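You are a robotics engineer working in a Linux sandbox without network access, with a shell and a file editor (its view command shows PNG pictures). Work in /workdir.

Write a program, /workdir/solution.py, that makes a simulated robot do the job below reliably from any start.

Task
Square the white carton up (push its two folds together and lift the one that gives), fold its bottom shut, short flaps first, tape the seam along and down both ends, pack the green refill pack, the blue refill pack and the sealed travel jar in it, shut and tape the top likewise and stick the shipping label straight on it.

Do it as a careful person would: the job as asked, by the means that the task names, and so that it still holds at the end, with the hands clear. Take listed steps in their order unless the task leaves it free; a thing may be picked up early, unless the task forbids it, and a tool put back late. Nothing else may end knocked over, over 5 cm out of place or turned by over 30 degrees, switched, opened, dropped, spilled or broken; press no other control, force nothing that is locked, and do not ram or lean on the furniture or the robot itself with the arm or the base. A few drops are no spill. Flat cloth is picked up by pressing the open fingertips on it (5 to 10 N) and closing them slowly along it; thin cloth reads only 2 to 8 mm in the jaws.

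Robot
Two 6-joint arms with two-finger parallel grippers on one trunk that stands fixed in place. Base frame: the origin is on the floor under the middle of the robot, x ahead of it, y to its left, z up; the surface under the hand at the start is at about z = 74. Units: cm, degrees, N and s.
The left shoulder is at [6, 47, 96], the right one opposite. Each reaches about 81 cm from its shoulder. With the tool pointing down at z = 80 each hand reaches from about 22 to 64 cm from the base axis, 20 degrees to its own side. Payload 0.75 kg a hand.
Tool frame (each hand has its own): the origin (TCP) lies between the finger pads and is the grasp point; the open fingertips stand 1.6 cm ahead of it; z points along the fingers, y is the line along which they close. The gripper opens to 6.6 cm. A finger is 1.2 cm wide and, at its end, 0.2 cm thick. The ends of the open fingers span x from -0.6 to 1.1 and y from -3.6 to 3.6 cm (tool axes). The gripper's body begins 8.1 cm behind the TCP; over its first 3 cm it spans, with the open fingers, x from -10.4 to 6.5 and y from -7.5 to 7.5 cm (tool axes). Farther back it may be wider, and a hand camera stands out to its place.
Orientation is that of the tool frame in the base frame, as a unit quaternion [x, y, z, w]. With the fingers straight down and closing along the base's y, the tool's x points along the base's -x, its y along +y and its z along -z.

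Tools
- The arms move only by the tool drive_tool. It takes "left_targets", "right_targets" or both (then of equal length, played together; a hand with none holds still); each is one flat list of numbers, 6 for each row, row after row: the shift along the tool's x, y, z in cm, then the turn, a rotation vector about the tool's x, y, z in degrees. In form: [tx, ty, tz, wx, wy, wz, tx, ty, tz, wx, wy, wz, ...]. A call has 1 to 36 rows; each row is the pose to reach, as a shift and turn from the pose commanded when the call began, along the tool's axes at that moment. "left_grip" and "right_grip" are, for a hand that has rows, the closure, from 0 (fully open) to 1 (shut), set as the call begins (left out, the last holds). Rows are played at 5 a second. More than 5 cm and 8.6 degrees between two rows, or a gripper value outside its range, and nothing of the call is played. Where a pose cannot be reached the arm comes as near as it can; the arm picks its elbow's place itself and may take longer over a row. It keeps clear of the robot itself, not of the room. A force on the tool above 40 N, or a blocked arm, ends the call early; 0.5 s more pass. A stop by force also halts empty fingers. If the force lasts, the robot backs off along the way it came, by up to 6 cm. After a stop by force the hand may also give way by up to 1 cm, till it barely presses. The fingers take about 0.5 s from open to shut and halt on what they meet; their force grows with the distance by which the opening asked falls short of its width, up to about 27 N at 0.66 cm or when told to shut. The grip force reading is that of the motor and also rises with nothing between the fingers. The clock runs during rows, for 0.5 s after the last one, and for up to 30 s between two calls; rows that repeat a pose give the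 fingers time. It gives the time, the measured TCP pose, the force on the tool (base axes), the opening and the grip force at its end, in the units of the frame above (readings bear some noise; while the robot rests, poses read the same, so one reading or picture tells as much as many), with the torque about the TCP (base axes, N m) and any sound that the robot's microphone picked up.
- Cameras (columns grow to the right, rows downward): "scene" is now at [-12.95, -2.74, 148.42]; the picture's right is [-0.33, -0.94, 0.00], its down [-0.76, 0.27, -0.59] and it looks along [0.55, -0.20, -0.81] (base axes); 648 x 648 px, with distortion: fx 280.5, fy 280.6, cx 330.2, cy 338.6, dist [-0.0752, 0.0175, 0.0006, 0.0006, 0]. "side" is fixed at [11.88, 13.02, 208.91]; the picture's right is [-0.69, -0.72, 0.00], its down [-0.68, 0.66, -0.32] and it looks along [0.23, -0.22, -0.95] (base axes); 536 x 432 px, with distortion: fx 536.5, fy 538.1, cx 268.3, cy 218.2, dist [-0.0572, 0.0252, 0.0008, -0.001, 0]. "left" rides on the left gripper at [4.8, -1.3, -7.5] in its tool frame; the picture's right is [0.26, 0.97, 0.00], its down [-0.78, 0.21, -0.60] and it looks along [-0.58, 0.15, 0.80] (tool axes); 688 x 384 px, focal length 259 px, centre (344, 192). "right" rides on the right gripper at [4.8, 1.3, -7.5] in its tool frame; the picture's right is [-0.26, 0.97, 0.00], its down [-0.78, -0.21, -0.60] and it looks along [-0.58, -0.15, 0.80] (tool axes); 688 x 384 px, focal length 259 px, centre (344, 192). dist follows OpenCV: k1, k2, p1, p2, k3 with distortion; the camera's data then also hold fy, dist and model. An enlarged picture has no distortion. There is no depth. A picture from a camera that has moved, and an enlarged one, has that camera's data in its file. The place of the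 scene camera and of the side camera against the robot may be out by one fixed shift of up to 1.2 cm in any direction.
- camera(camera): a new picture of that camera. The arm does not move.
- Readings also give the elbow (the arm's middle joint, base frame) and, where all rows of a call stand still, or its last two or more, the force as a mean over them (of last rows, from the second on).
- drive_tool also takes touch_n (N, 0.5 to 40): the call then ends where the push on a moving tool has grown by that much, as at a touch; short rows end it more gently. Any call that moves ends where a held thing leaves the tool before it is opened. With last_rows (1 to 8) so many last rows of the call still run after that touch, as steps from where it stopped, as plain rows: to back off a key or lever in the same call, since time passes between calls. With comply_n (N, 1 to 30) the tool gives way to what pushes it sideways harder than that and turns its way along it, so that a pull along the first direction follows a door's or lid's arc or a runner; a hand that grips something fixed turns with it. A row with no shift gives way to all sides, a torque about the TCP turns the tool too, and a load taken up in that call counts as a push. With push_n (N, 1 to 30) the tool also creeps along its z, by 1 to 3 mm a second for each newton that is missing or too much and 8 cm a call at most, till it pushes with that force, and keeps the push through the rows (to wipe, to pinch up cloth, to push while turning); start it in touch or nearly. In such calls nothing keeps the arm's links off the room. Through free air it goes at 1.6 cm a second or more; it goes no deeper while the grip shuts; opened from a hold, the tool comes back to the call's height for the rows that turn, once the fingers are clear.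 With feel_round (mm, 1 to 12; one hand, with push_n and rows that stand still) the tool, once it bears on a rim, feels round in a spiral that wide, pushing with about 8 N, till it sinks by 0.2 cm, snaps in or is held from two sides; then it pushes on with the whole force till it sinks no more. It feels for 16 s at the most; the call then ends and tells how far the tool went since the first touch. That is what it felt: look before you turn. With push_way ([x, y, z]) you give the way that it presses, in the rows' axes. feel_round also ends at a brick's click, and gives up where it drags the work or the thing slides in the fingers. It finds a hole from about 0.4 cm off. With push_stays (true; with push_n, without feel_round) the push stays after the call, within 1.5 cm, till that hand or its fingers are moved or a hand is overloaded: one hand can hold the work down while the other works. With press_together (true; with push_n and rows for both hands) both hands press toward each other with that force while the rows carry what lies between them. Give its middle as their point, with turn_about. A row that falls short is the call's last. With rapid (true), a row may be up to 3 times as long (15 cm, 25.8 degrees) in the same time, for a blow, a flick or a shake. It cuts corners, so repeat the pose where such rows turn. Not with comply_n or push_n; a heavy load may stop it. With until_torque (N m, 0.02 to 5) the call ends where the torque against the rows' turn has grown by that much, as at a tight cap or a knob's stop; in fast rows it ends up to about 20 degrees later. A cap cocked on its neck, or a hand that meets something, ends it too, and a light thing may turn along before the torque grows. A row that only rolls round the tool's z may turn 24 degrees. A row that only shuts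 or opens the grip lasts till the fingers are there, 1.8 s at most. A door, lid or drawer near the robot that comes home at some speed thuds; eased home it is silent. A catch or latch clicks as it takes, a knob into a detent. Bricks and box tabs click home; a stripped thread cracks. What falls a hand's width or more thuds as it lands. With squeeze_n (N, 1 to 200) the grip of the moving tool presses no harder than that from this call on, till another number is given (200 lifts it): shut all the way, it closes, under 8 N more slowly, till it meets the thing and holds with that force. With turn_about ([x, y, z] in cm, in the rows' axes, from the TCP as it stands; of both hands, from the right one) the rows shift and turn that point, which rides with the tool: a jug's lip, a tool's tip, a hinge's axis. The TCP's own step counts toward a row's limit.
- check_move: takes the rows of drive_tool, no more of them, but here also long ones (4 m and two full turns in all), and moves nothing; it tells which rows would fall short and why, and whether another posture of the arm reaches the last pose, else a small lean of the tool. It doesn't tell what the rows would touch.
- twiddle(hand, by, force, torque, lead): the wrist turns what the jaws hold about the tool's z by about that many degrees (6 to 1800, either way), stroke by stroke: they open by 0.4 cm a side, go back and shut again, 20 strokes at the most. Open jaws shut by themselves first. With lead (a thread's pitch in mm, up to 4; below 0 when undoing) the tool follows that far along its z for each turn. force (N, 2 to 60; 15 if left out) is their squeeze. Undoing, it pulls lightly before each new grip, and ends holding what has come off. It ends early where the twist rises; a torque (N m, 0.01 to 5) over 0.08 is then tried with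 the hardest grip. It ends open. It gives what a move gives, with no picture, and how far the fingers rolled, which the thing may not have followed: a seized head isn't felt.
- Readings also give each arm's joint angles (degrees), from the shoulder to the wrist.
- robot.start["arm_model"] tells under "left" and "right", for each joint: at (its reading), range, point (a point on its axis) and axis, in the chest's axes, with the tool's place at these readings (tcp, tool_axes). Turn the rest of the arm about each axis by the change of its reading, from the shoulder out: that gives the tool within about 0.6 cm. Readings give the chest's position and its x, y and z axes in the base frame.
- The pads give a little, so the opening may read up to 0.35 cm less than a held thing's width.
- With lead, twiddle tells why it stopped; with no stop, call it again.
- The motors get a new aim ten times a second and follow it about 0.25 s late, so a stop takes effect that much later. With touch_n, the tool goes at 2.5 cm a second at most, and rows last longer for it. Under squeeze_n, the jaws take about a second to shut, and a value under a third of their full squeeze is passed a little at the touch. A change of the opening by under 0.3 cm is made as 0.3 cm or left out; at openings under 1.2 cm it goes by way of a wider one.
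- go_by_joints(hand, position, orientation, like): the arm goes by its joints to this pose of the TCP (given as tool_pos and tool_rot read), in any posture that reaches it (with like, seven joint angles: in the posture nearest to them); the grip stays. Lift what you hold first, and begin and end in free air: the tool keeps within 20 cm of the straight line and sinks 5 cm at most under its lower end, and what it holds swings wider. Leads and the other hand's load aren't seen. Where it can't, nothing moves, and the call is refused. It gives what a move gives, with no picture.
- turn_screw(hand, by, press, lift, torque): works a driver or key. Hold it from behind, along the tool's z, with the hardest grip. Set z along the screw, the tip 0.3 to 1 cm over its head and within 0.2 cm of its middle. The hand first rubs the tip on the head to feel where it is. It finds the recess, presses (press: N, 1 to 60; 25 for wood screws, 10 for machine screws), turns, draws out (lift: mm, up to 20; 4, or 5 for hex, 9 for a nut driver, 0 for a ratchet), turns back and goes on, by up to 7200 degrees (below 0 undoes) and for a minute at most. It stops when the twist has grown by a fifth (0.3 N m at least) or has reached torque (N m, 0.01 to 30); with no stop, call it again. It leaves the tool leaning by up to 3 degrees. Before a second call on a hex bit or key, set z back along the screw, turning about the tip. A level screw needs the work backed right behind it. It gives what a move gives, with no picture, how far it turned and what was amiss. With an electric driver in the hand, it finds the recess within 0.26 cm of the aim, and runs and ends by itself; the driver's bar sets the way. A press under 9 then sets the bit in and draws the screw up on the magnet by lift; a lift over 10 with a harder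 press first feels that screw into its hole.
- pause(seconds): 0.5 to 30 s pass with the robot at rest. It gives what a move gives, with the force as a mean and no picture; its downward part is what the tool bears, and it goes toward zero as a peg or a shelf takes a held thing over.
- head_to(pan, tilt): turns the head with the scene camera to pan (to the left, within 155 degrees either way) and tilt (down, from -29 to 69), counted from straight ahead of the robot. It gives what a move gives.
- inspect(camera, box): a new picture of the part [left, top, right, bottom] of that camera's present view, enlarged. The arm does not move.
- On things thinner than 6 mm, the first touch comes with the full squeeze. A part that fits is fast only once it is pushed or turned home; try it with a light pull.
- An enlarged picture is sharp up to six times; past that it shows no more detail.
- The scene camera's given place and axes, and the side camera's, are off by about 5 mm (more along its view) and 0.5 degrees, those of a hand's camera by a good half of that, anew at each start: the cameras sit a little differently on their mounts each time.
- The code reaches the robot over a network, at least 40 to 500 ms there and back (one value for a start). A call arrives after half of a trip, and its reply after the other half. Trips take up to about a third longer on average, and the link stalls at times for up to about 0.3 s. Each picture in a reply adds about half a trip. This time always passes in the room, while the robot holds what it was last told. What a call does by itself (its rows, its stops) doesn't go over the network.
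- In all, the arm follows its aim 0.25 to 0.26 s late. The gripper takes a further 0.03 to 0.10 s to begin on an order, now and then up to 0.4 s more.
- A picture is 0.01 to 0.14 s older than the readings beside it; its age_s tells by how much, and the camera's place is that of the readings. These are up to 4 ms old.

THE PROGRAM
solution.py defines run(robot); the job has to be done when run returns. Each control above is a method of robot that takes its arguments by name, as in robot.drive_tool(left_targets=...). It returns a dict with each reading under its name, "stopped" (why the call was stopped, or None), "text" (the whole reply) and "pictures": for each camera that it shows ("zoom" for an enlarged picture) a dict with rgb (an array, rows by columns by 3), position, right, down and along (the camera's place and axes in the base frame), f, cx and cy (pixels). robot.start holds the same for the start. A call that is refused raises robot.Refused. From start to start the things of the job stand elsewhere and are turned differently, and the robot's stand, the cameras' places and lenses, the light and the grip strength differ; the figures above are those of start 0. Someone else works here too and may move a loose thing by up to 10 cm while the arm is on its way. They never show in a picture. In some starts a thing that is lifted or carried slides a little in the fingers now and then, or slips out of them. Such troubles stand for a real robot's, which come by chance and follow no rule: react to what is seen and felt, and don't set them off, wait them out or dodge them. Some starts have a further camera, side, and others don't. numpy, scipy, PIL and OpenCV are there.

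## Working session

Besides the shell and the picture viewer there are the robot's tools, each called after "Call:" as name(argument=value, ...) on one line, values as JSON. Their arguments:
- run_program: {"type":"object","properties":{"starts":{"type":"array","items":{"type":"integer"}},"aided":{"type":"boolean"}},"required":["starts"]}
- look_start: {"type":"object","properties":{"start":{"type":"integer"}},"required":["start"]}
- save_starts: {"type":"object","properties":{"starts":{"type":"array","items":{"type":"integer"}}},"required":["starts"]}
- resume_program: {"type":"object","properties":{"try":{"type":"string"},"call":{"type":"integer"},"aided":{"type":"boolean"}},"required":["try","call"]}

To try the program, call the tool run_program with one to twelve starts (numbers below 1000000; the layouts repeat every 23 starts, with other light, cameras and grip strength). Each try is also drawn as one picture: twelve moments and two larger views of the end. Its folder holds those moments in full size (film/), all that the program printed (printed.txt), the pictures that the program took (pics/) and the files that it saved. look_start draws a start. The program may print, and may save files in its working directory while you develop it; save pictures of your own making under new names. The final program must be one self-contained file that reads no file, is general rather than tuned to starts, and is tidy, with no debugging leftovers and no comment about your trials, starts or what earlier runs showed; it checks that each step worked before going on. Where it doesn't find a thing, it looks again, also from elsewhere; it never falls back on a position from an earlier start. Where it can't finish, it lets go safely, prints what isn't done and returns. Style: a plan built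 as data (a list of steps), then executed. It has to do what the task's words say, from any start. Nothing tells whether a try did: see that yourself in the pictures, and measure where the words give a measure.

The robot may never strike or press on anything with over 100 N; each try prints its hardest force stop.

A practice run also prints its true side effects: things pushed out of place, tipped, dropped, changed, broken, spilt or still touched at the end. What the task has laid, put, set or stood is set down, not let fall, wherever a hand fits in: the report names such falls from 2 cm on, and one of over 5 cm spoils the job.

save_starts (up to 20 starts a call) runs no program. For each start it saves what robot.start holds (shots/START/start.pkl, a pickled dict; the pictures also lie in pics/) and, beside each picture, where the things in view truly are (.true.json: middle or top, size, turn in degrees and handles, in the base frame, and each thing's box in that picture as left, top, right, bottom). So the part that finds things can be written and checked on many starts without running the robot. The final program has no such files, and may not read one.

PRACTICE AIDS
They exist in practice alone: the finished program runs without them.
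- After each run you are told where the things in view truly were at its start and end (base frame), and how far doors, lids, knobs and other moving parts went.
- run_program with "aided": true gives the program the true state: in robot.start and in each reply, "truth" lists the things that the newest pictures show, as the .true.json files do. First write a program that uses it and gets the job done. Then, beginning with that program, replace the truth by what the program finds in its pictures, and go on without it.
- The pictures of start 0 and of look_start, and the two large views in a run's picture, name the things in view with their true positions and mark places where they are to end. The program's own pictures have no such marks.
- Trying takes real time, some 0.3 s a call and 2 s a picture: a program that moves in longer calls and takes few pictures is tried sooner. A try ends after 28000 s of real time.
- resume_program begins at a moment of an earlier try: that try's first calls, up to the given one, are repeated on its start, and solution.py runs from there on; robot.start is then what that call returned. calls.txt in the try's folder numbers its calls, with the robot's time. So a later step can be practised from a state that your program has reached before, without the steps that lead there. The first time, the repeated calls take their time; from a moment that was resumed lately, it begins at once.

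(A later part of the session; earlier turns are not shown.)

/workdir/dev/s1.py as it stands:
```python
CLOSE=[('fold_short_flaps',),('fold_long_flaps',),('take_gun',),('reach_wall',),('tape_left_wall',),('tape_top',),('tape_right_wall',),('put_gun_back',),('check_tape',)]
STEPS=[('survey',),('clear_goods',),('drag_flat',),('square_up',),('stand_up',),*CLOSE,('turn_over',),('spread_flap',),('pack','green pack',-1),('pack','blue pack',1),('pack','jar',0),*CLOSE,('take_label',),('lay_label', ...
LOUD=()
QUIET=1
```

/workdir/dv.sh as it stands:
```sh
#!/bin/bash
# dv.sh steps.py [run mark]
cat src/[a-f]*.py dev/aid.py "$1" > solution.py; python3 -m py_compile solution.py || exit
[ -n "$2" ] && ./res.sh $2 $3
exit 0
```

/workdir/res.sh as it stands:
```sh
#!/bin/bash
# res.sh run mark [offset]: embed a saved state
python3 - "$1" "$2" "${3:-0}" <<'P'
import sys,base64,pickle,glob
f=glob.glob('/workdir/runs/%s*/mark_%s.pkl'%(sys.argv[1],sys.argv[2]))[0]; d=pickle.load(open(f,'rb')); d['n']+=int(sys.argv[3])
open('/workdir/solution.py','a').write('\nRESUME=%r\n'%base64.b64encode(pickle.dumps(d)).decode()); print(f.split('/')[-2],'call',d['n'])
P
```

```bash
cd /workdir; cp -r src tmp/src_1745; rm -rf runs/1[0-2][0-9]_*/pics; ./dv.sh dev/s1.py
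```

```text
(no output)
```

Call:
run_program(starts=[1081,1082,1085,1087,1088,1089,1093,1095,1096,1097], aided=true)

```text
start 1081: the program ran to its end; ended at 779 s after 345 calls; force stops 0; side effects: none; picture: runs/138_start1081/film.png
truly, at the start (base frame, cm): white carton middle [47.8, -23.3, 74.2], turned -80.0 degrees; refill pack middle [31.2, 4.2, 76.0], turned -88.0 degrees; white carton inside top [42.4, -24.3, 81.8], turned -80.0 degrees; refill pack middle [40.9, 2.7, 76.0], turned 113.0 degrees; sealed travel jar middle [41.4, 14.2, 79.1], turned -78.0 degrees; shipping label middle [55.4, 3.3, 81.5], turned -67.0 degrees; white carton left bottom flap middle [37.8, -21.5, 74.8], turned to 0.0 degrees (shut 90.0, open 0.0); white carton front bottom flap middle [38.0, -25.1, 74.2], turned to 0.0 degrees (shut 90.0, open 0.0); label feeder middle [57.8, 4.3, 77.7], turned -67.0 degrees; white carton left wall middle [47.1, -19.9, 74.8], turned to 2.0 degrees (shut 90.0, open 0.0); white carton back bottom flap middle [40.7, -39.8, 75.1], turned to 0.0 degrees (shut 90.0, open 0.0); white carton left top flap middle [56.5, -18.2, 74.8], turned to 0.0 degrees (shut 90.0, open 0.0)
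truly, at the end (base frame, cm): white carton middle [24.0, -11.6, 87.1], turned -91.0 degrees; refill pack middle [47.7, 38.2, 76.0], turned 0.0 degrees; white carton inside top [31.5, -11.8, 92.8], turned -91.0 degrees; refill pack middle [33.0, 38.2, 76.0], turned 0.0 degrees; sealed travel jar middle [59.6, 38.2, 79.1], turned -78.0 degrees; shipping label middle [55.4, 3.3, 81.5], turned -67.0 degrees; white carton left wall middle [31.9, -0.6, 87.3], turned to 89.9 degrees (shut 90.0, open 0.0); white carton right wall middle [31.4, -23.0, 87.5], turned to 89.9 degrees (shut 90.0, open 0.0); white carton left bottom flap middle [31.7, -4.3, 92.0], turned to 105.0 degrees (shut 90.0, open 0.0); white carton right bottom flap middle [31.3, -19.3, 92.1], turned to 105.1 degrees (shut 90.0, open 0.0); white carton front bottom flap middle [27.6, -11.7, 93.2], turned to 91.3 degrees (shut 90.0, open 0.0); white carton back bottom flap middle [35.3, -11.9, 93.5], turned to 91.3 degrees (shut 90.0, open 0.0); white carton right top flap middle [31.6, -23.1, 78.0], turned to -0.9 degrees (shut 90.0, open 0.0); white carton left top flap middle [32.2, -1.6, 77.9], turned to 13.2 degrees (shut 90.0, open 0.0); white carton back wall middle [39.3, -12.0, 87.6], turned to 90.1 degrees (shut 90.0, open 0.0); white carton front top flap middle [24.2, -11.7, 77.3], turned to -1.4 degrees (shut 90.0, open 0.0)
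truly, parts that move: white carton left bottom flap turns from 90 (shut) to 0 (open) degrees: 0 at the start, -0.8 to 169.9 on the way, 105 at the end; white carton front bottom flap turns from 90 (shut) to 0 (open) degrees: 0 at the start, 0 to 91.4 on the way, 91.3 at the end; white carton left wall turns from 90 (shut) to 0 (open) degrees: 2 at the start, 2 to 135 on the way, 89.9 at the end; white carton back bottom flap turns from 90 (shut) to 0 (open) degrees: 0 at the start, -6.5 to 91.4 on the way, 91.3 at the end; white carton left top flap turns from 90 (shut) to 0 (open) degrees: 0 at the start, 0 to 30.6 on the way, 13.2 at the end; white carton front top flap turns from 90 (shut) to 0 (open) degrees: 0 at the start, -3.1 to 2.7 on the way, -1.4 at the end; white carton back wall turns from 90 (shut) to 0 (open) degrees: 178 at the start, 45 to 178 on the way, 90.1 at the end; white carton back top flap turns from 90 (shut) to 0 (open) degrees: 0 at the start, -22.5 to 0 on the way, -9.4 at the end
TROUBLE 13 check_tape [] Trouble('the tape does not run along the seam and down both ends') [('check_tape', 1878)] call 344

start 1082: the program ran to its end; ended at 735 s after 335 calls; force stops 0; side effects: none; picture: runs/138_start1082/film.png
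truly, at the start (base frame, cm): white carton middle [45.0, -17.5, 74.2], turned -90.0 degrees; refill pack middle [32.4, 14.5, 76.0], turned -110.0 degrees; white carton inside top [39.5, -17.5, 81.8], turned -90.0 degrees; refill pack middle [44.6, 3.4, 76.0], turned 100.0 degrees; sealed travel jar middle [43.1, 25.8, 79.1], turned 75.0 degrees; shipping label middle [55.0, 9.0, 81.5], turned -90.0 degrees; white carton left bottom flap middle [35.5, -14.0, 74.8], turned to 0.0 degrees (shut 90.0, open 0.0); white carton front bottom flap middle [35.1, -17.5, 74.2], turned to 0.0 degrees (shut 90.0, open 0.0); label feeder middle [57.6, 9.0, 77.7], turned -90.0 degrees; white carton left wall middle [45.0, -14.0, 74.8], turned to 2.0 degrees (shut 90.0, open 0.0); white carton back bottom flap middle [35.1, -32.5, 75.1], turned to 0.0 degrees (shut 90.0, open 0.0); white carton back wall middle [45.0, -32.5, 75.1], turned to 178.0 degrees (shut 90.0, open 0.0); white carton left top flap middle [54.5, -14.0, 74.8], turned to 0.0 degrees (shut 90.0, open 0.0); white carton front top flap middle [54.9, -17.5, 74.2], turned to 0.0 degrees (shut 90.0, open 0.0); white carton back top flap middle [54.9, -32.5, 75.1], turned to 0.0 degrees (shut 90.0, open 0.0)
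truly, at the end (base frame, cm): white carton middle [24.8, -12.5, 87.6], turned -91.0 degrees; refill pack middle [47.5, 37.9, 76.0], turned 0.0 degrees; white carton inside top [32.5, -12.7, 93.1], turned -91.0 degrees; refill pack middle [32.6, 37.8, 76.0], turned 0.0 degrees; sealed travel jar middle [59.6, 38.2, 79.1], turned 76.0 degrees; shipping label middle [55.0, 9.0, 81.5], turned -90.0 degrees; white carton left wall middle [32.7, -1.8, 87.6], turned to 87.4 degrees (shut 90.0, open 0.0); white carton right wall middle [32.2, -24.2, 87.6], turned to 87.4 degrees (shut 90.0, open 0.0); white carton right bottom flap middle [32.4, -20.5, 92.4], turned to 104.7 degrees (shut 90.0, open 0.0); white carton left bottom flap middle [32.5, -5.5, 92.6], turned to 100.8 degrees (shut 90.0, open 0.0); white carton back bottom flap middle [36.3, -13.4, 93.7], turned to 90.2 degrees (shut 90.0, open 0.0); white carton front bottom flap middle [28.6, -12.6, 93.7], turned to 90.6 degrees (shut 90.0, open 0.0); white carton left top flap middle [32.7, -1.8, 78.2], turned to -0.0 degrees (shut 90.0, open 0.0); white carton right top flap middle [32.2, -24.2, 78.2], turned to -0.0 degrees (shut 90.0, open 0.0); white carton back wall middle [40.1, -13.5, 87.6], turned to 92.6 degrees (shut 90.0, open 0.0); white carton front top flap middle [24.9, -12.5, 77.8], turned to 1.8 degrees (shut 90.0, open 0.0)
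truly, parts that move: white carton left bottom flap turns from 90 (shut) to 0 (open) degrees: 0 at the start, 0 to 172 on the way, 100.8 at the end; white carton front bottom flap turns from 90 (shut) to 0 (open) degrees: 0 at the start, 0 to 90.6 on the way, 90.6 at the end; white carton left wall turns from 90 (shut) to 0 (open) degrees: 2 at the start, 2 to 135 on the way, 87.4 at the end; white carton back bottom flap turns from 90 (shut) to 0 (open) degrees: 0 at the start, -7.6 to 90.8 on the way, 90.2 at the end; white carton back wall turns from 90 (shut) to 0 (open) degrees: 178 at the start, 45 to 178 on the way, 92.6 at the end; white carton left top flap turns from 90 (shut) to 0 (open) degrees: 0 at the start, 0 to 0 on the way, -0 at the end; white carton front top flap turns from 90 (shut) to 0 (open) degrees: 0 at the start, -5.3 to 3.8 on the way, 1.8 at the end; white carton back top flap turns from 90 (shut) to 0 (open) degrees: 0 at the start, -2.5 to 5.3 on the way, -0.4 at the end
TROUBLE 13 check_tape [] Trouble('the tape does not run along the seam and down both ends') [('check_tape', 1878)] call 334

start 1085: the program ran to its end; ended at 645 s after 311 calls; force stops 0; side effects: none; picture: runs/138_start1085/film.png
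truly, at the start (base frame, cm): white carton middle [41.8, -15.1, 74.2], turned -83.0 degrees; refill pack middle [27.1, 10.4, 76.0], turned -79.0 degrees; white carton inside top [36.3, -15.9, 81.8], turned -83.0 degrees; refill pack middle [36.3, 15.5, 76.0], turned 77.0 degrees; sealed travel jar middle [42.0, 28.5, 79.1], turned 160.0 degrees; shipping label middle [46.7, 13.5, 81.5], turned -83.0 degrees; label feeder middle [49.3, 13.8, 77.7], turned -83.0 degrees; white carton left bottom flap middle [31.9, -12.9, 74.8], turned to 0.0 degrees (shut 90.0, open 0.0); white carton front bottom flap middle [32.0, -16.4, 74.2], turned to 0.0 degrees (shut 90.0, open 0.0); white carton left wall middle [41.3, -11.7, 74.8], turned to 2.0 degrees (shut 90.0, open 0.0); white carton back bottom flap middle [33.9, -31.3, 75.1], turned to 0.0 degrees (shut 90.0, open 0.0); white carton back wall middle [43.7, -30.0, 75.1], turned to 178.0 degrees (shut 90.0, open 0.0); white carton left top flap middle [50.7, -10.4, 74.8], turned to 0.0 degrees (shut 90.0, open 0.0); white carton front top flap middle [51.6, -13.9, 74.2], turned to 0.0 degrees (shut 90.0, open 0.0); white carton back top flap middle [53.5, -28.7, 75.1], turned to 0.0 degrees (shut 90.0, open 0.0)
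truly, at the end (base frame, cm): white carton middle [23.6, -11.8, 87.6], turned -97.0 degrees; refill pack middle [34.8, 37.9, 76.0], turned 0.0 degrees; white carton inside top [31.2, -12.8, 93.1], turned -97.0 degrees; refill pack middle [50.0, 38.1, 76.0], turned 0.0 degrees; sealed travel jar middle [60.1, 38.0, 79.1], turned 160.0 degrees; shipping label middle [46.7, 13.5, 81.5], turned -83.0 degrees; white carton right wall middle [29.8, -24.1, 87.6], turned to 88.8 degrees (shut 90.0, open 0.0); white carton left wall middle [32.6, -1.9, 87.6], turned to 88.8 degrees (shut 90.0, open 0.0); white carton right bottom flap middle [30.3, -20.4, 92.4], turned to 104.7 degrees (shut 90.0, open 0.0); white carton left bottom flap middle [32.1, -5.5, 92.4], turned to 103.7 degrees (shut 90.0, open 0.0); white carton back bottom flap middle [35.0, -13.6, 93.7], turned to 90.5 degrees (shut 90.0, open 0.0); white carton front bottom flap middle [27.4, -12.3, 93.7], turned to 90.9 degrees (shut 90.0, open 0.0); white carton left top flap middle [32.6, -1.9, 78.2], turned to 0.0 degrees (shut 90.0, open 0.0); white carton right top flap middle [29.7, -24.1, 78.2], turned to -0.0 degrees (shut 90.0, open 0.0); white carton back wall middle [38.8, -14.1, 87.6], turned to 91.2 degrees (shut 90.0, open 0.0); label feeder middle [49.3, 13.8, 77.7], turned -83.0 degrees
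truly, parts that move: white carton left bottom flap turns from 90 (shut) to 0 (open) degrees: 0 at the start, -1.4 to 169.6 on the way, 103.7 at the end; white carton front bottom flap turns from 90 (shut) to 0 (open) degrees: 0 at the start, -0.7 to 91 on the way, 90.9 at the end; white carton left wall turns from 90 (shut) to 0 (open) degrees: 2 at the start, 2 to 135 on the way, 88.8 at the end; white carton back bottom flap turns from 90 (shut) to 0 (open) degrees: 0 at the start, -7.5 to 91.3 on the way, 90.5 at the end; white carton back wall turns from 90 (shut) to 0 (open) degrees: 178 at the start, 45 to 178 on the way, 91.2 at the end; white carton left top flap turns from 90 (shut) to 0 (open) degrees: 0 at the start, 0 to 0 on the way, 0 at the end; white carton front top flap turns from 90 (shut) to 0 (open) degrees: 0 at the start, -6.2 to 4.8 on the way, 1.1 at the end; white carton back top flap turns from 90 (shut) to 0 (open) degrees: 0 at the start, -3.2 to 5.1 on the way, -0.3 at the end
TROUBLE 13 check_tape [] Trouble('the tape does not run along the seam and down both ends') [('check_tape', 1878)] call 310

start 1087: the program ran to its end; ended at 807 s after 328 calls; force stops 0; side effects: none; picture: runs/138_start1087/film.png
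truly, at the start (base frame, cm): refill pack middle [32.7, -15.0, 76.0], turned -104.0 degrees; white carton inside top [48.2, -18.2, 81.8], turned -92.0 degrees; refill pack middle [31.2, -0.3, 76.0], turned -91.0 degrees; sealed travel jar middle [32.5, 17.5, 79.1], turned 90.0 degrees; shipping label middle [52.8, 2.6, 81.5], turned -59.0 degrees; label feeder middle [55.0, 3.9, 77.7], turned -59.0 degrees; white carton left bottom flap middle [44.3, -14.5, 74.8], turned to 0.0 degrees (shut 90.0, open 0.0); white carton front bottom flap middle [43.7, -18.0, 74.2], turned to 0.0 degrees (shut 90.0, open 0.0); white carton left wall middle [53.8, -14.9, 74.8], turned to 2.0 degrees (shut 90.0, open 0.0); white carton back bottom flap middle [43.1, -33.0, 75.1], turned to 0.0 degrees (shut 90.0, open 0.0); white carton back wall middle [53.0, -33.4, 75.1], turned to 178.0 degrees (shut 90.0, open 0.0)
truly, at the end (base frame, cm): white carton middle [27.6, -11.6, 87.6], turned -99.0 degrees; refill pack middle [32.7, 27.7, 76.0], turned 180.0 degrees; white carton inside top [35.2, -12.9, 93.1], turned -99.0 degrees; refill pack middle [47.8, 34.1, 76.0], turned 0.0 degrees; sealed travel jar middle [60.2, 33.9, 79.1], turned 90.0 degrees; shipping label middle [52.8, 2.6, 81.5], turned -59.0 degrees; white carton left wall middle [37.0, -2.0, 87.6], turned to 89.0 degrees (shut 90.0, open 0.0); white carton right wall middle [33.3, -24.0, 87.6], turned to 89.0 degrees (shut 90.0, open 0.0); white carton left bottom flap middle [36.3, -5.6, 92.3], turned to 104.9 degrees (shut 90.0, open 0.0); white carton right bottom flap middle [34.0, -20.4, 92.4], turned to 104.7 degrees (shut 90.0, open 0.0); white carton front bottom flap middle [31.4, -12.2, 93.6], turned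 to 91.0 degrees (shut 90.0, open 0.0); white carton back bottom flap middle [39.0, -13.7, 93.7], turned to 90.5 degrees (shut 90.0, open 0.0); white carton left top flap middle [37.0, -2.0, 78.2], turned to 0.8 degrees (shut 90.0, open 0.0); white carton right top flap middle [33.3, -24.0, 78.2], turned to 0.0 degrees (shut 90.0, open 0.0); white carton back wall middle [42.7, -14.4, 87.6], turned to 91.0 degrees (shut 90.0, open 0.0); label feeder middle [55.0, 3.9, 77.7], turned -59.0 degrees
truly, parts that move: white carton left bottom flap turns from 90 (shut) to 0 (open) degrees: 0 at the start, 0 to 172 on the way, 104.9 at the end; white carton front bottom flap turns from 90 (shut) to 0 (open) degrees: 0 at the start, 0 to 91 on the way, 91 at the end; white carton left wall turns from 90 (shut) to 0 (open) degrees: 2 at the start, 2 to 135 on the way, 89 at the end; white carton back bottom flap turns from 90 (shut) to 0 (open) degrees: 0 at the start, -7.5 to 91.3 on the way, 90.5 at the end; white carton back wall turns from 90 (shut) to 0 (open) degrees: 178 at the start, 45 to 178 on the way, 91 at the end; white carton left top flap turns from 90 (shut) to 0 (open) degrees: 0 at the start, 0 to 5.2 on the way, 0.8 at the end; white carton front top flap turns from 90 (shut) to 0 (open) degrees: 0 at the start, -5.9 to 6.6 on the way, 1.7 at the end; white carton right bottom flap turns from 90 (shut) to 0 (open) degrees: -0 at the start, -0 to 172 on the way, 104.7 at the end
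TROUBLE 13 check_tape [] Trouble('the tape does not run along the seam and down both ends') [('check_tape', 1878)] call 327

start 1088: the program ran to its end; ended at 723 s after 324 calls; force stops 1, the hardest at 40 N; side effects: none; picture: runs/138_start1088/film.png
truly, at the start (base frame, cm): white carton middle [42.5, -16.9, 74.2], turned -96.0 degrees; refill pack middle [26.9, 6.0, 76.0], turned -102.0 degrees; white carton inside top [37.1, -16.4, 81.8], turned -96.0 degrees; refill pack middle [37.2, 5.2, 76.0], turned -70.0 degrees; sealed travel jar middle [33.4, 33.1, 79.1], turned -39.0 degrees; shipping label middle [47.2, 9.1, 81.5], turned -84.0 degrees; white carton left bottom flap middle [33.4, -12.5, 74.8], turned to 0.0 degrees (shut 90.0, open 0.0); white carton front bottom flap middle [32.6, -16.0, 74.2], turned to 0.0 degrees (shut 90.0, open 0.0); label feeder middle [49.8, 9.4, 77.7], turned -84.0 degrees; white carton left wall middle [42.8, -13.4, 74.8], turned to 2.0 degrees (shut 90.0, open 0.0); white carton back bottom flap middle [31.2, -30.9, 75.1], turned to 0.0 degrees (shut 90.0, open 0.0); white carton left top flap middle [52.3, -14.3, 74.8], turned to 0.0 degrees (shut 90.0, open 0.0); white carton back wall middle [41.0, -31.8, 75.1], turned to 178.0 degrees (shut 90.0, open 0.0); white carton front top flap middle [52.3, -17.9, 74.2], turned to 0.0 degrees (shut 90.0, open 0.0); white carton back top flap middle [50.9, -32.8, 75.1], turned to 0.0 degrees (shut 90.0, open 0.0)
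truly, at the end (base frame, cm): white carton middle [25.7, -11.8, 87.6], turned -104.0 degrees; refill pack middle [47.7, 37.9, 76.0], turned 0.0 degrees; white carton inside top [33.1, -13.6, 93.1], turned -104.0 degrees; refill pack middle [28.4, 37.9, 76.0], turned 180.0 degrees; sealed travel jar middle [59.9, 37.8, 79.1], turned -39.0 degrees; shipping label middle [47.2, 9.1, 81.5], turned -84.0 degrees; white carton left wall middle [35.8, -2.9, 87.6], turned to 89.0 degrees (shut 90.0, open 0.0); white carton right wall middle [30.4, -24.6, 87.6], turned to 89.0 degrees (shut 90.0, open 0.0); white carton right bottom flap middle [31.4, -21.0, 92.4], turned to 104.7 degrees (shut 90.0, open 0.0); white carton left bottom flap middle [34.9, -6.5, 92.6], turned to 101.6 degrees (shut 90.0, open 0.0); white carton back bottom flap middle [36.8, -14.8, 93.7], turned to 90.2 degrees (shut 90.0, open 0.0); white carton front bottom flap middle [29.4, -12.7, 93.7], turned to 90.9 degrees (shut 90.0, open 0.0); white carton left top flap middle [35.8, -3.0, 78.2], turned to 0.9 degrees (shut 90.0, open 0.0); white carton right top flap middle [30.4, -24.6, 78.2], turned to -0.0 degrees (shut 90.0, open 0.0); white carton back wall middle [40.5, -15.7, 87.6], turned to 91.0 degrees (shut 90.0, open 0.0); label feeder middle [49.8, 9.4, 77.7], turned -84.0 degrees
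truly, parts that move: white carton left bottom flap turns from 90 (shut) to 0 (open) degrees: 0 at the start, 0 to 165.3 on the way, 101.6 at the end; white carton front bottom flap turns from 90 (shut) to 0 (open) degrees: 0 at the start, 0 to 90.9 on the way, 90.9 at the end; white carton left wall turns from 90 (shut) to 0 (open) degrees: 2 at the start, 2 to 135 on the way, 89 at the end; white carton back bottom flap turns from 90 (shut) to 0 (open) degrees: 0 at the start, -9.8 to 91.1 on the way, 90.2 at the end; white carton left top flap turns from 90 (shut) to 0 (open) degrees: 0 at the start, 0 to 2.4 on the way, 0.9 at the end; white carton back wall turns from 90 (shut) to 0 (open) degrees: 178 at the start, 45 to 178 on the way, 91 at the end; white carton front top flap turns from 90 (shut) to 0 (open) degrees: 0 at the start, -5.1 to 5.1 on the way, 2 at the end; white carton back top flap turns from 90 (shut) to 0 (open) degrees: 0 at the start, -3.9 to 1.3 on the way, -0.4 at the end
TROUBLE 13 check_tape [] Trouble('the tape does not run along the seam and down both ends') [('check_tape', 1878)] call 323

start 1089: the program ran to its end; ended at 507 s after 233 calls; force stops 1, the hardest at 42 N; side effects: order box front bottom is still touched; picture: runs/138_start1089/film.png
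truly, at the start (base frame, cm): white carton middle [49.0, -15.4, 74.2], turned -83.0 degrees; refill pack middle [28.0, 1.1, 76.0], turned -72.0 degrees; white carton inside top [43.6, -16.0, 81.8], turned -83.0 degrees; refill pack middle [37.4, 7.6, 76.0], turned -89.0 degrees; sealed travel jar middle [37.5, 25.2, 79.1], turned -176.0 degrees; shipping label middle [47.3, 14.7, 81.5], turned -108.0 degrees; label feeder middle [49.8, 13.9, 77.7], turned -108.0 degrees; white carton left bottom flap middle [39.2, -13.0, 74.8], turned to 0.0 degrees (shut 90.0, open 0.0); white carton front bottom flap middle [39.2, -16.6, 74.2], turned to 0.0 degrees (shut 90.0, open 0.0); white carton left wall middle [48.6, -11.9, 74.8], turned to 2.0 degrees (shut 90.0, open 0.0); white carton back bottom flap middle [41.0, -31.4, 75.1], turned to 0.0 degrees (shut 90.0, open 0.0); white carton back wall middle [50.8, -30.3, 75.1], turned to 178.0 degrees (shut 90.0, open 0.0); white carton left top flap middle [58.0, -10.8, 74.8], turned to 0.0 degrees (shut 90.0, open 0.0); white carton front top flap middle [58.8, -14.2, 74.2], turned to 0.0 degrees (shut 90.0, open 0.0)
truly, at the end (base frame, cm): white carton middle [26.8, -13.6, 87.6], turned -136.0 degrees; refill pack middle [32.7, 38.0, 76.0], turned 0.0 degrees; refill pack middle [47.9, 38.2, 76.0], turned 1.0 degrees; sealed travel jar middle [59.6, 38.1, 79.1], turned -176.0 degrees; shipping label middle [47.3, 14.7, 81.5], turned -108.0 degrees; white carton back bottom flap middle [36.0, -24.2, 99.2], turned to 1.3 degrees (shut 90.0, open 0.0); white carton right bottom flap middle [23.2, -26.3, 97.9], turned to 3.0 degrees (shut 90.0, open 0.0); white carton left bottom flap middle [37.2, -12.5, 96.9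], turned to 42.7 degrees (shut 90.0, open 0.0); white carton front bottom flap middle [25.3, -12.2, 97.2], turned to -13.6 degrees (shut 90.0, open 0.0); white carton back wall middle [36.9, -25.1, 89.4], turned to 93.1 degrees (shut 90.0, open 0.0); white carton right wall middle [23.9, -27.2, 88.5], turned to 86.9 degrees (shut 90.0, open 0.0); white carton left wall middle [39.8, -11.5, 88.5], turned to 86.9 degrees (shut 90.0, open 0.0); white carton back top flap middle [37.7, -25.9, 79.6], turned to 0.4 degrees (shut 90.0, open 0.0); white carton right top flap middle [24.7, -27.9, 79.1], turned to 1.3 degrees (shut 90.0, open 0.0); white carton front top flap middle [27.3, -14.2, 77.8], turned to -5.2 degrees (shut 90.0, open 0.0); white carton left top flap middle [40.6, -12.3, 79.1], turned to 0.1 degrees (shut 90.0, open 0.0)
truly, parts that move: white carton left bottom flap turns from 90 (shut) to 0 (open) degrees: 0 at the start, 0 to 70.1 on the way, 42.7 at the end; white carton front bottom flap turns from 90 (shut) to 0 (open) degrees: 0 at the start, -19.2 to 2.6 on the way, -13.6 at the end; white carton left wall turns from 90 (shut) to 0 (open) degrees: 2 at the start, 2 to 135 on the way, 86.9 at the end; white carton back bottom flap turns from 90 (shut) to 0 (open) degrees: 0 at the start, -7 to 2.7 on the way, 1.3 at the end; white carton back wall turns from 90 (shut) to 0 (open) degrees: 178 at the start, 45 to 178 on the way, 93.1 at the end; white carton left top flap turns from 90 (shut) to 0 (open) degrees: 0 at the start, 0 to 0.1 on the way, 0.1 at the end; white carton front top flap turns from 90 (shut) to 0 (open) degrees: 0 at the start, -5.9 to 4 on the way, -5.2 at the end; white carton right bottom flap turns from 90 (shut) to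 0 (open) degrees: -0 at the start, -11.8 to 3.5 on the way, 3 at the end
TROUBLE 6 fold_long_flaps [] Trouble('the carton is not to be seen') [('fold_long_flaps', 1668), ('see_standing', 2183), ('see_standing', 1122)] call 232

start 1093: the program ran to its end; ended at 681 s after 342 calls; force stops 1, the hardest at 40 N; side effects: none; picture: runs/138_start1093/film.png
truly, at the start (base frame, cm): white carton middle [40.0, -12.5, 74.2], turned -90.0 degrees; refill pack middle [26.2, 9.2, 76.0], turned 78.0 degrees; white carton inside top [34.5, -12.5, 81.8], turned -90.0 degrees; refill pack middle [37.0, 10.0, 76.0], turned -93.0 degrees; sealed travel jar middle [27.2, 27.3, 79.1], turned 106.0 degrees; shipping label middle [50.0, 14.0, 81.5], turned -90.0 degrees; white carton left bottom flap middle [30.5, -9.0, 74.8], turned to 0.0 degrees (shut 90.0, open 0.0); white carton front bottom flap middle [30.1, -12.5, 74.2], turned to 0.0 degrees (shut 90.0, open 0.0); white carton left wall middle [40.0, -9.0, 74.8], turned to 2.0 degrees (shut 90.0, open 0.0); white carton back bottom flap middle [30.1, -27.5, 75.1], turned to 0.0 degrees (shut 90.0, open 0.0); white carton left top flap middle [49.5, -9.0, 74.8], turned to 0.0 degrees (shut 90.0, open 0.0); white carton back wall middle [40.0, -27.5, 75.1], turned to 178.0 degrees (shut 90.0, open 0.0); white carton front top flap middle [49.9, -12.5, 74.2], turned to 0.0 degrees (shut 90.0, open 0.0); white carton back top flap middle [49.9, -27.5, 75.1], turned to 0.0 degrees (shut 90.0, open 0.0); label feeder middle [52.6, 14.0, 77.7], turned -90.0 degrees
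truly, at the end (base frame, cm): white carton middle [29.2, -8.1, 87.6], turned -112.0 degrees; refill pack middle [33.0, 37.7, 76.0], turned 0.0 degrees; white carton inside top [36.3, -11.0, 93.1], turned -112.0 degrees; refill pack middle [48.1, 37.8, 76.0], turned 0.0 degrees; sealed travel jar middle [60.1, 37.5, 79.1], turned 106.0 degrees; shipping label middle [50.0, 14.0, 81.5], turned -90.0 degrees; white carton left wall middle [40.6, -0.8, 87.6], turned to 89.2 degrees (shut 90.0, open 0.0); white carton right wall middle [32.0, -21.4, 87.6], turned to 89.2 degrees (shut 90.0, open 0.0); white carton right bottom flap middle [33.4, -18.0, 92.4], turned to 104.4 degrees (shut 90.0, open 0.0); white carton left bottom flap middle [39.1, -4.1, 92.3], turned to 105.0 degrees (shut 90.0, open 0.0); white carton back bottom flap middle [39.8, -12.6, 93.7], turned to 90.5 degrees (shut 90.0, open 0.0); white carton front bottom flap middle [32.7, -9.5, 93.6], turned to 91.1 degrees (shut 90.0, open 0.0); white carton left top flap middle [40.5, -0.8, 78.2], turned to 0.9 degrees (shut 90.0, open 0.0); white carton right top flap middle [32.0, -21.4, 78.2], turned to -0.0 degrees (shut 90.0, open 0.0); white carton back wall middle [43.3, -14.1, 87.6], turned to 90.8 degrees (shut 90.0, open 0.0); label feeder middle [52.6, 14.0, 77.7], turned -90.0 degrees
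truly, parts that move: white carton left bottom flap turns from 90 (shut) to 0 (open) degrees: 0 at the start, 0 to 165.5 on the way, 105 at the end; white carton front bottom flap turns from 90 (shut) to 0 (open) degrees: 0 at the start, 0 to 91.1 on the way, 91.1 at the end; white carton left wall turns from 90 (shut) to 0 (open) degrees: 2 at the start, 2 to 135 on the way, 89.2 at the end; white carton back bottom flap turns from 90 (shut) to 0 (open) degrees: 0 at the start, -8.1 to 91.4 on the way, 90.5 at the end; white carton left top flap turns from 90 (shut) to 0 (open) degrees: 0 at the start, 0 to 8.9 on the way, 0.9 at the end; white carton back wall turns from 90 (shut) to 0 (open) degrees: 178 at the start, 45 to 178 on the way, 90.8 at the end; white carton front top flap turns from 90 (shut) to 0 (open) degrees: 0 at the start, -6.2 to 5.1 on the way, -0.4 at the end; white carton back top flap turns from 90 (shut) to 0 (open) degrees: 0 at the start, -4.9 to 1 on the way, -0.3 at the end
TROUBLE 13 check_tape [] Trouble('the tape does not run along the seam and down both ends') [('check_tape', 1878)] call 341

start 1095: the program ran to its end; ended at 425 s after 195 calls; force stops 0; side effects: none; picture: runs/138_start1095/film.png
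truly, at the start (base frame, cm): white carton middle [45.4, -7.8, 74.2], turned -77.0 degrees; refill pack middle [26.5, 11.5, 76.0], turned -77.0 degrees; white carton inside top [40.1, -9.1, 81.8], turned -77.0 degrees; refill pack middle [42.4, 14.2, 76.0], turned -33.0 degrees; sealed travel jar middle [30.2, 25.6, 79.1], turned 49.0 degrees; shipping label middle [56.1, 14.5, 81.5], turned -93.0 degrees; white carton left bottom flap middle [35.4, -6.6, 74.8], turned to 0.0 degrees (shut 90.0, open 0.0); white carton front bottom flap middle [35.8, -10.1, 74.2], turned to 0.0 degrees (shut 90.0, open 0.0); white carton back bottom flap middle [39.3, -24.7, 75.1], turned to 0.0 degrees (shut 90.0, open 0.0); white carton left wall middle [44.6, -4.4, 74.8], turned to 2.0 degrees (shut 90.0, open 0.0); white carton back wall middle [48.9, -22.4, 75.1], turned to 178.0 degrees (shut 90.0, open 0.0); label feeder middle [58.7, 14.4, 77.7], turned -93.0 degrees; white carton left top flap middle [53.8, -2.2, 74.8], turned to 0.0 degrees (shut 90.0, open 0.0); white carton front top flap middle [55.0, -5.5, 74.2], turned to 0.0 degrees (shut 90.0, open 0.0); white carton back top flap middle [58.5, -20.1, 75.1], turned to 0.0 degrees (shut 90.0, open 0.0)
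truly, at the end (base frame, cm): white carton middle [26.5, -22.9, 87.6], turned -126.0 degrees; refill pack middle [33.5, 38.0, 76.0], turned 0.0 degrees; refill pack middle [48.4, 37.8, 76.0], turned 0.0 degrees; sealed travel jar middle [60.3, 37.7, 79.1], turned 49.0 degrees; shipping label middle [56.1, 14.5, 81.5], turned -93.0 degrees; white carton front bottom flap middle [26.6, -22.9, 97.5], turned to 1.7 degrees (shut 90.0, open 0.0); white carton left bottom flap middle [36.9, -21.4, 94.5], turned to 72.0 degrees (shut 90.0, open 0.0); white carton right bottom flap middle [25.9, -36.7, 97.1], turned to -0.8 degrees (shut 90.0, open 0.0); white carton left wall middle [39.1, -18.5, 87.6], turned to 87.8 degrees (shut 90.0, open 0.0); white carton front top flap middle [26.9, -23.1, 77.8], turned to 6.9 degrees (shut 90.0, open 0.0); white carton right wall middle [26.0, -36.7, 87.6], turned to 87.8 degrees (shut 90.0, open 0.0); white carton back bottom flap middle [38.4, -32.2, 97.5], turned to 3.2 degrees (shut 90.0, open 0.0); white carton back wall middle [38.6, -32.3, 87.6], turned to 92.2 degrees (shut 90.0, open 0.0); white carton left top flap middle [39.1, -18.5, 78.1], turned to -0.0 degrees (shut 90.0, open 0.0); white carton right top flap middle [26.0, -36.7, 78.1], turned to -0.6 degrees (shut 90.0, open 0.0); white carton back top flap middle [38.6, -32.3, 77.8], turned to 1.3 degrees (shut 90.0, open 0.0)
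truly, parts that move: white carton left bottom flap turns from 90 (shut) to 0 (open) degrees: 0 at the start, 0 to 125.4 on the way, 72 at the end; white carton front bottom flap turns from 90 (shut) to 0 (open) degrees: 0 at the start, -11.5 to 13.3 on the way, 1.7 at the end; white carton back bottom flap turns from 90 (shut) to 0 (open) degrees: 0 at the start, -8 to 10 on the way, 3.2 at the end; white carton left wall turns from 90 (shut) to 0 (open) degrees: 2 at the start, 2 to 135 on the way, 87.8 at the end; white carton back wall turns from 90 (shut) to 0 (open) degrees: 178 at the start, 45 to 178 on the way, 92.2 at the end; white carton left top flap turns from 90 (shut) to 0 (open) degrees: 0 at the start, 0 to 0 on the way, -0 at the end; white carton front top flap turns from 90 (shut) to 0 (open) degrees: 0 at the start, -0.9 to 18.3 on the way, 6.9 at the end; white carton back top flap turns from 90 (shut) to 0 (open) degrees: 0 at the start, -5.7 to 6.7 on the way, 1.3 at the end
TROUBLE 6 fold_long_flaps [] Trouble('the carton is not to be seen') [('fold_long_flaps', 1668), ('see_standing', 2183), ('see_standing', 1122)] call 194

start 1096: the program ran to its end; ended at 830 s after 323 calls; force stops 0; side effects: none; picture: runs/138_start1096/film.png
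truly, at the start (base frame, cm): white carton middle [38.3, -19.7, 74.2], turned -82.0 degrees; refill pack middle [45.5, 21.0, 76.0], turned -43.0 degrees; white carton inside top [32.9, -20.4, 81.8], turned -82.0 degrees; refill pack middle [35.3, 4.0, 76.0], turned -94.0 degrees; sealed travel jar middle [32.3, 18.9, 79.1], turned 94.0 degrees; shipping label middle [56.8, 2.4, 81.5], turned -106.0 degrees; white carton back wall middle [40.4, -34.5, 75.1], turned to 178.0 degrees (shut 90.0, open 0.0); white carton back top flap middle [50.2, -33.2, 75.1], turned to 0.0 degrees (shut 90.0, open 0.0); white carton left wall middle [37.8, -16.2, 74.8], turned to 2.0 degrees (shut 90.0, open 0.0); white carton front top flap middle [48.1, -18.3, 74.2], turned to 0.0 degrees (shut 90.0, open 0.0); white carton left top flap middle [47.2, -14.9, 74.8], turned to 0.0 degrees (shut 90.0, open 0.0); white carton back bottom flap middle [30.6, -35.9, 75.1], turned to 0.0 degrees (shut 90.0, open 0.0); white carton front bottom flap middle [28.5, -21.0, 74.2], turned to 0.0 degrees (shut 90.0, open 0.0); white carton left bottom flap middle [28.4, -17.5, 74.8], turned to 0.0 degrees (shut 90.0, open 0.0); leaflet middle [77.8, -29.5, 87.3], turned -96.0 degrees; label feeder middle [59.3, 1.7, 77.7], turned -106.0 degrees
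truly, at the end (base frame, cm): white carton middle [21.3, -12.7, 87.6], turned -92.0 degrees; refill pack middle [60.0, 33.6, 76.0], turned 0.0 degrees; white carton inside top [29.0, -13.0, 93.1], turned -92.0 degrees; refill pack middle [35.8, 33.5, 76.0], turned -1.0 degrees; sealed travel jar middle [48.1, 33.5, 79.1], turned 94.0 degrees; shipping label middle [56.8, 2.4, 81.5], turned -106.0 degrees; white carton right wall middle [28.7, -24.3, 87.6], turned to 89.2 degrees (shut 90.0, open 0.0); white carton left wall middle [29.4, -1.9, 87.6], turned to 89.2 degrees (shut 90.0, open 0.0); white carton right bottom flap middle [28.8, -20.6, 92.3], turned to 104.8 degrees (shut 90.0, open 0.0); white carton left bottom flap middle [29.2, -5.5, 92.0], turned to 109.9 degrees (shut 90.0, open 0.0); white carton back bottom flap middle [32.9, -13.3, 93.7], turned to 90.6 degrees (shut 90.0, open 0.0); white carton front bottom flap middle [25.2, -12.9, 93.6], turned to 91.4 degrees (shut 90.0, open 0.0); white carton right top flap middle [28.6, -24.3, 78.2], turned to -0.0 degrees (shut 90.0, open 0.0); white carton left top flap middle [29.4, -1.9, 78.2], turned to 0.0 degrees (shut 90.0, open 0.0); white carton back wall middle [36.7, -13.4, 87.6], turned to 90.8 degrees (shut 90.0, open 0.0); white carton back top flap middle [36.7, -13.4, 77.8], turned to -0.4 degrees (shut 90.0, open 0.0)
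truly, parts that move: white carton back wall turns from 90 (shut) to 0 (open) degrees: 178 at the start, 45 to 178 on the way, 90.8 at the end; white carton back top flap turns from 90 (shut) to 0 (open) degrees: 0 at the start, -3.1 to 4.6 on the way, -0.4 at the end; white carton left wall turns from 90 (shut) to 0 (open) degrees: 2 at the start, 2 to 135 on the way, 89.2 at the end; white carton front top flap turns from 90 (shut) to 0 (open) degrees: 0 at the start, -4.6 to 5.3 on the way, 0.6 at the end; white carton left top flap turns from 90 (shut) to 0 (open) degrees: 0 at the start, 0 to 0 on the way, 0 at the end; white carton back bottom flap turns from 90 (shut) to 0 (open) degrees: 0 at the start, -9.5 to 91.5 on the way, 90.6 at the end; white carton front bottom flap turns from 90 (shut) to 0 (open) degrees: 0 at the start, -1.5 to 91.4 on the way, 91.4 at the end; white carton left bottom flap turns from 90 (shut) to 0 (open) degrees: 0 at the start, 0 to 172 on the way, 109.9 at the end
TROUBLE 13 check_tape [] Trouble('the tape does not run along the seam and down both ends') [('check_tape', 1878)] call 322

start 1097: the program ran to its end; ended at 569 s after 253 calls; force stops 0; side effects: order box back bottom is still touched; order gun is still touched; order box front bottom is still touched; picture: runs/138_start1097/film.png
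truly, at the start (base frame, cm): white carton middle [40.5, -11.3, 74.2], turned -81.0 degrees; refill pack middle [32.1, 13.5, 76.0], turned -77.0 degrees; white carton inside top [35.1, -12.1, 81.8], turned -81.0 degrees; refill pack middle [44.0, 13.0, 76.0], turned -51.0 degrees; sealed travel jar middle [36.9, 30.3, 79.1], turned 163.0 degrees; shipping label middle [58.4, 15.1, 81.5], turned -108.0 degrees; white carton left bottom flap middle [30.6, -9.3, 74.8], turned to 0.0 degrees (shut 90.0, open 0.0); white carton left wall middle [40.0, -7.8, 74.8], turned to 2.0 degrees (shut 90.0, open 0.0); white carton front bottom flap middle [30.7, -12.8, 74.2], turned to 0.0 degrees (shut 90.0, open 0.0); white carton left top flap middle [49.3, -6.4, 74.8], turned to 0.0 degrees (shut 90.0, open 0.0); white carton front top flap middle [50.3, -9.8, 74.2], turned to 0.0 degrees (shut 90.0, open 0.0); white carton back bottom flap middle [33.0, -27.6, 75.1], turned to 0.0 degrees (shut 90.0, open 0.0); white carton back wall middle [42.8, -26.1, 75.1], turned to 178.0 degrees (shut 90.0, open 0.0); white carton back top flap middle [52.6, -24.6, 75.1], turned to 0.0 degrees (shut 90.0, open 0.0); label feeder middle [60.9, 14.3, 77.7], turned -108.0 degrees
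truly, at the end (base frame, cm): white carton middle [24.4, -13.4, 87.6], turned -89.0 degrees; refill pack middle [47.5, 38.3, 76.0], turned 1.0 degrees; refill pack middle [32.7, 38.0, 76.0], turned 1.0 degrees; sealed travel jar middle [59.5, 38.3, 79.1], turned 165.0 degrees; shipping label middle [58.4, 15.1, 81.5], turned -108.0 degrees; white carton back bottom flap middle [36.0, -13.3, 93.6], turned to 92.0 degrees (shut 90.0, open 0.0); white carton right bottom flap middle [32.3, -21.1, 91.6], turned to 117.2 degrees (shut 90.0, open 0.0); white carton front bottom flap middle [28.2, -13.3, 93.7], turned to 89.3 degrees (shut 90.0, open 0.0); white carton back wall middle [39.8, -13.2, 87.6], turned to 90.3 degrees (shut 90.0, open 0.0); white carton right wall middle [32.3, -24.5, 87.6], turned to 89.7 degrees (shut 90.0, open 0.0); white carton left bottom flap middle [31.9, -5.6, 91.8], turned to 113.7 degrees (shut 90.0, open 0.0); blue tape gun middle [31.3, -3.3, 111.5], turned 61.0 degrees; white carton left wall middle [31.9, -2.1, 87.6], turned to 89.7 degrees (shut 90.0, open 0.0); white carton right top flap middle [32.3, -24.5, 78.1], turned to -0.0 degrees (shut 90.0, open 0.0); white carton back top flap middle [39.9, -13.2, 77.8], turned to -1.7 degrees (shut 90.0, open 0.0); white carton front top flap middle [24.6, -13.4, 77.7], turned to 2.8 degrees (shut 90.0, open 0.0)
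truly, parts that move: white carton left bottom flap turns from 90 (shut) to 0 (open) degrees: 0 at the start, 0 to 172 on the way, 113.7 at the end; white carton left wall turns from 90 (shut) to 0 (open) degrees: 2 at the start, 2 to 135 on the way, 89.7 at the end; white carton front bottom flap turns from 90 (shut) to 0 (open) degrees: 0 at the start, 0 to 91 on the way, 89.3 at the end; white carton left top flap turns from 90 (shut) to 0 (open) degrees: 0 at the start, 0 to 0 on the way, 0 at the end; white carton front top flap turns from 90 (shut) to 0 (open) degrees: 0 at the start, 0 to 4.7 on the way, 2.8 at the end; white carton back bottom flap turns from 90 (shut) to 0 (open) degrees: 0 at the start, -4 to 92 on the way, 92 at the end; white carton back wall turns from 90 (shut) to 0 (open) degrees: 178 at the start, 45 to 178 on the way, 90.3 at the end; white carton back top flap turns from 90 (shut) to 0 (open) degrees: 0 at the start, -3.3 to 0.8 on the way, -1.7 at the end
TROUBLE 10 tape_top [] Trouble('the right arm cannot reach far enough') [('line', 315), ('lines', 312), ('play', 2154), ('play', 282)] call 252
```

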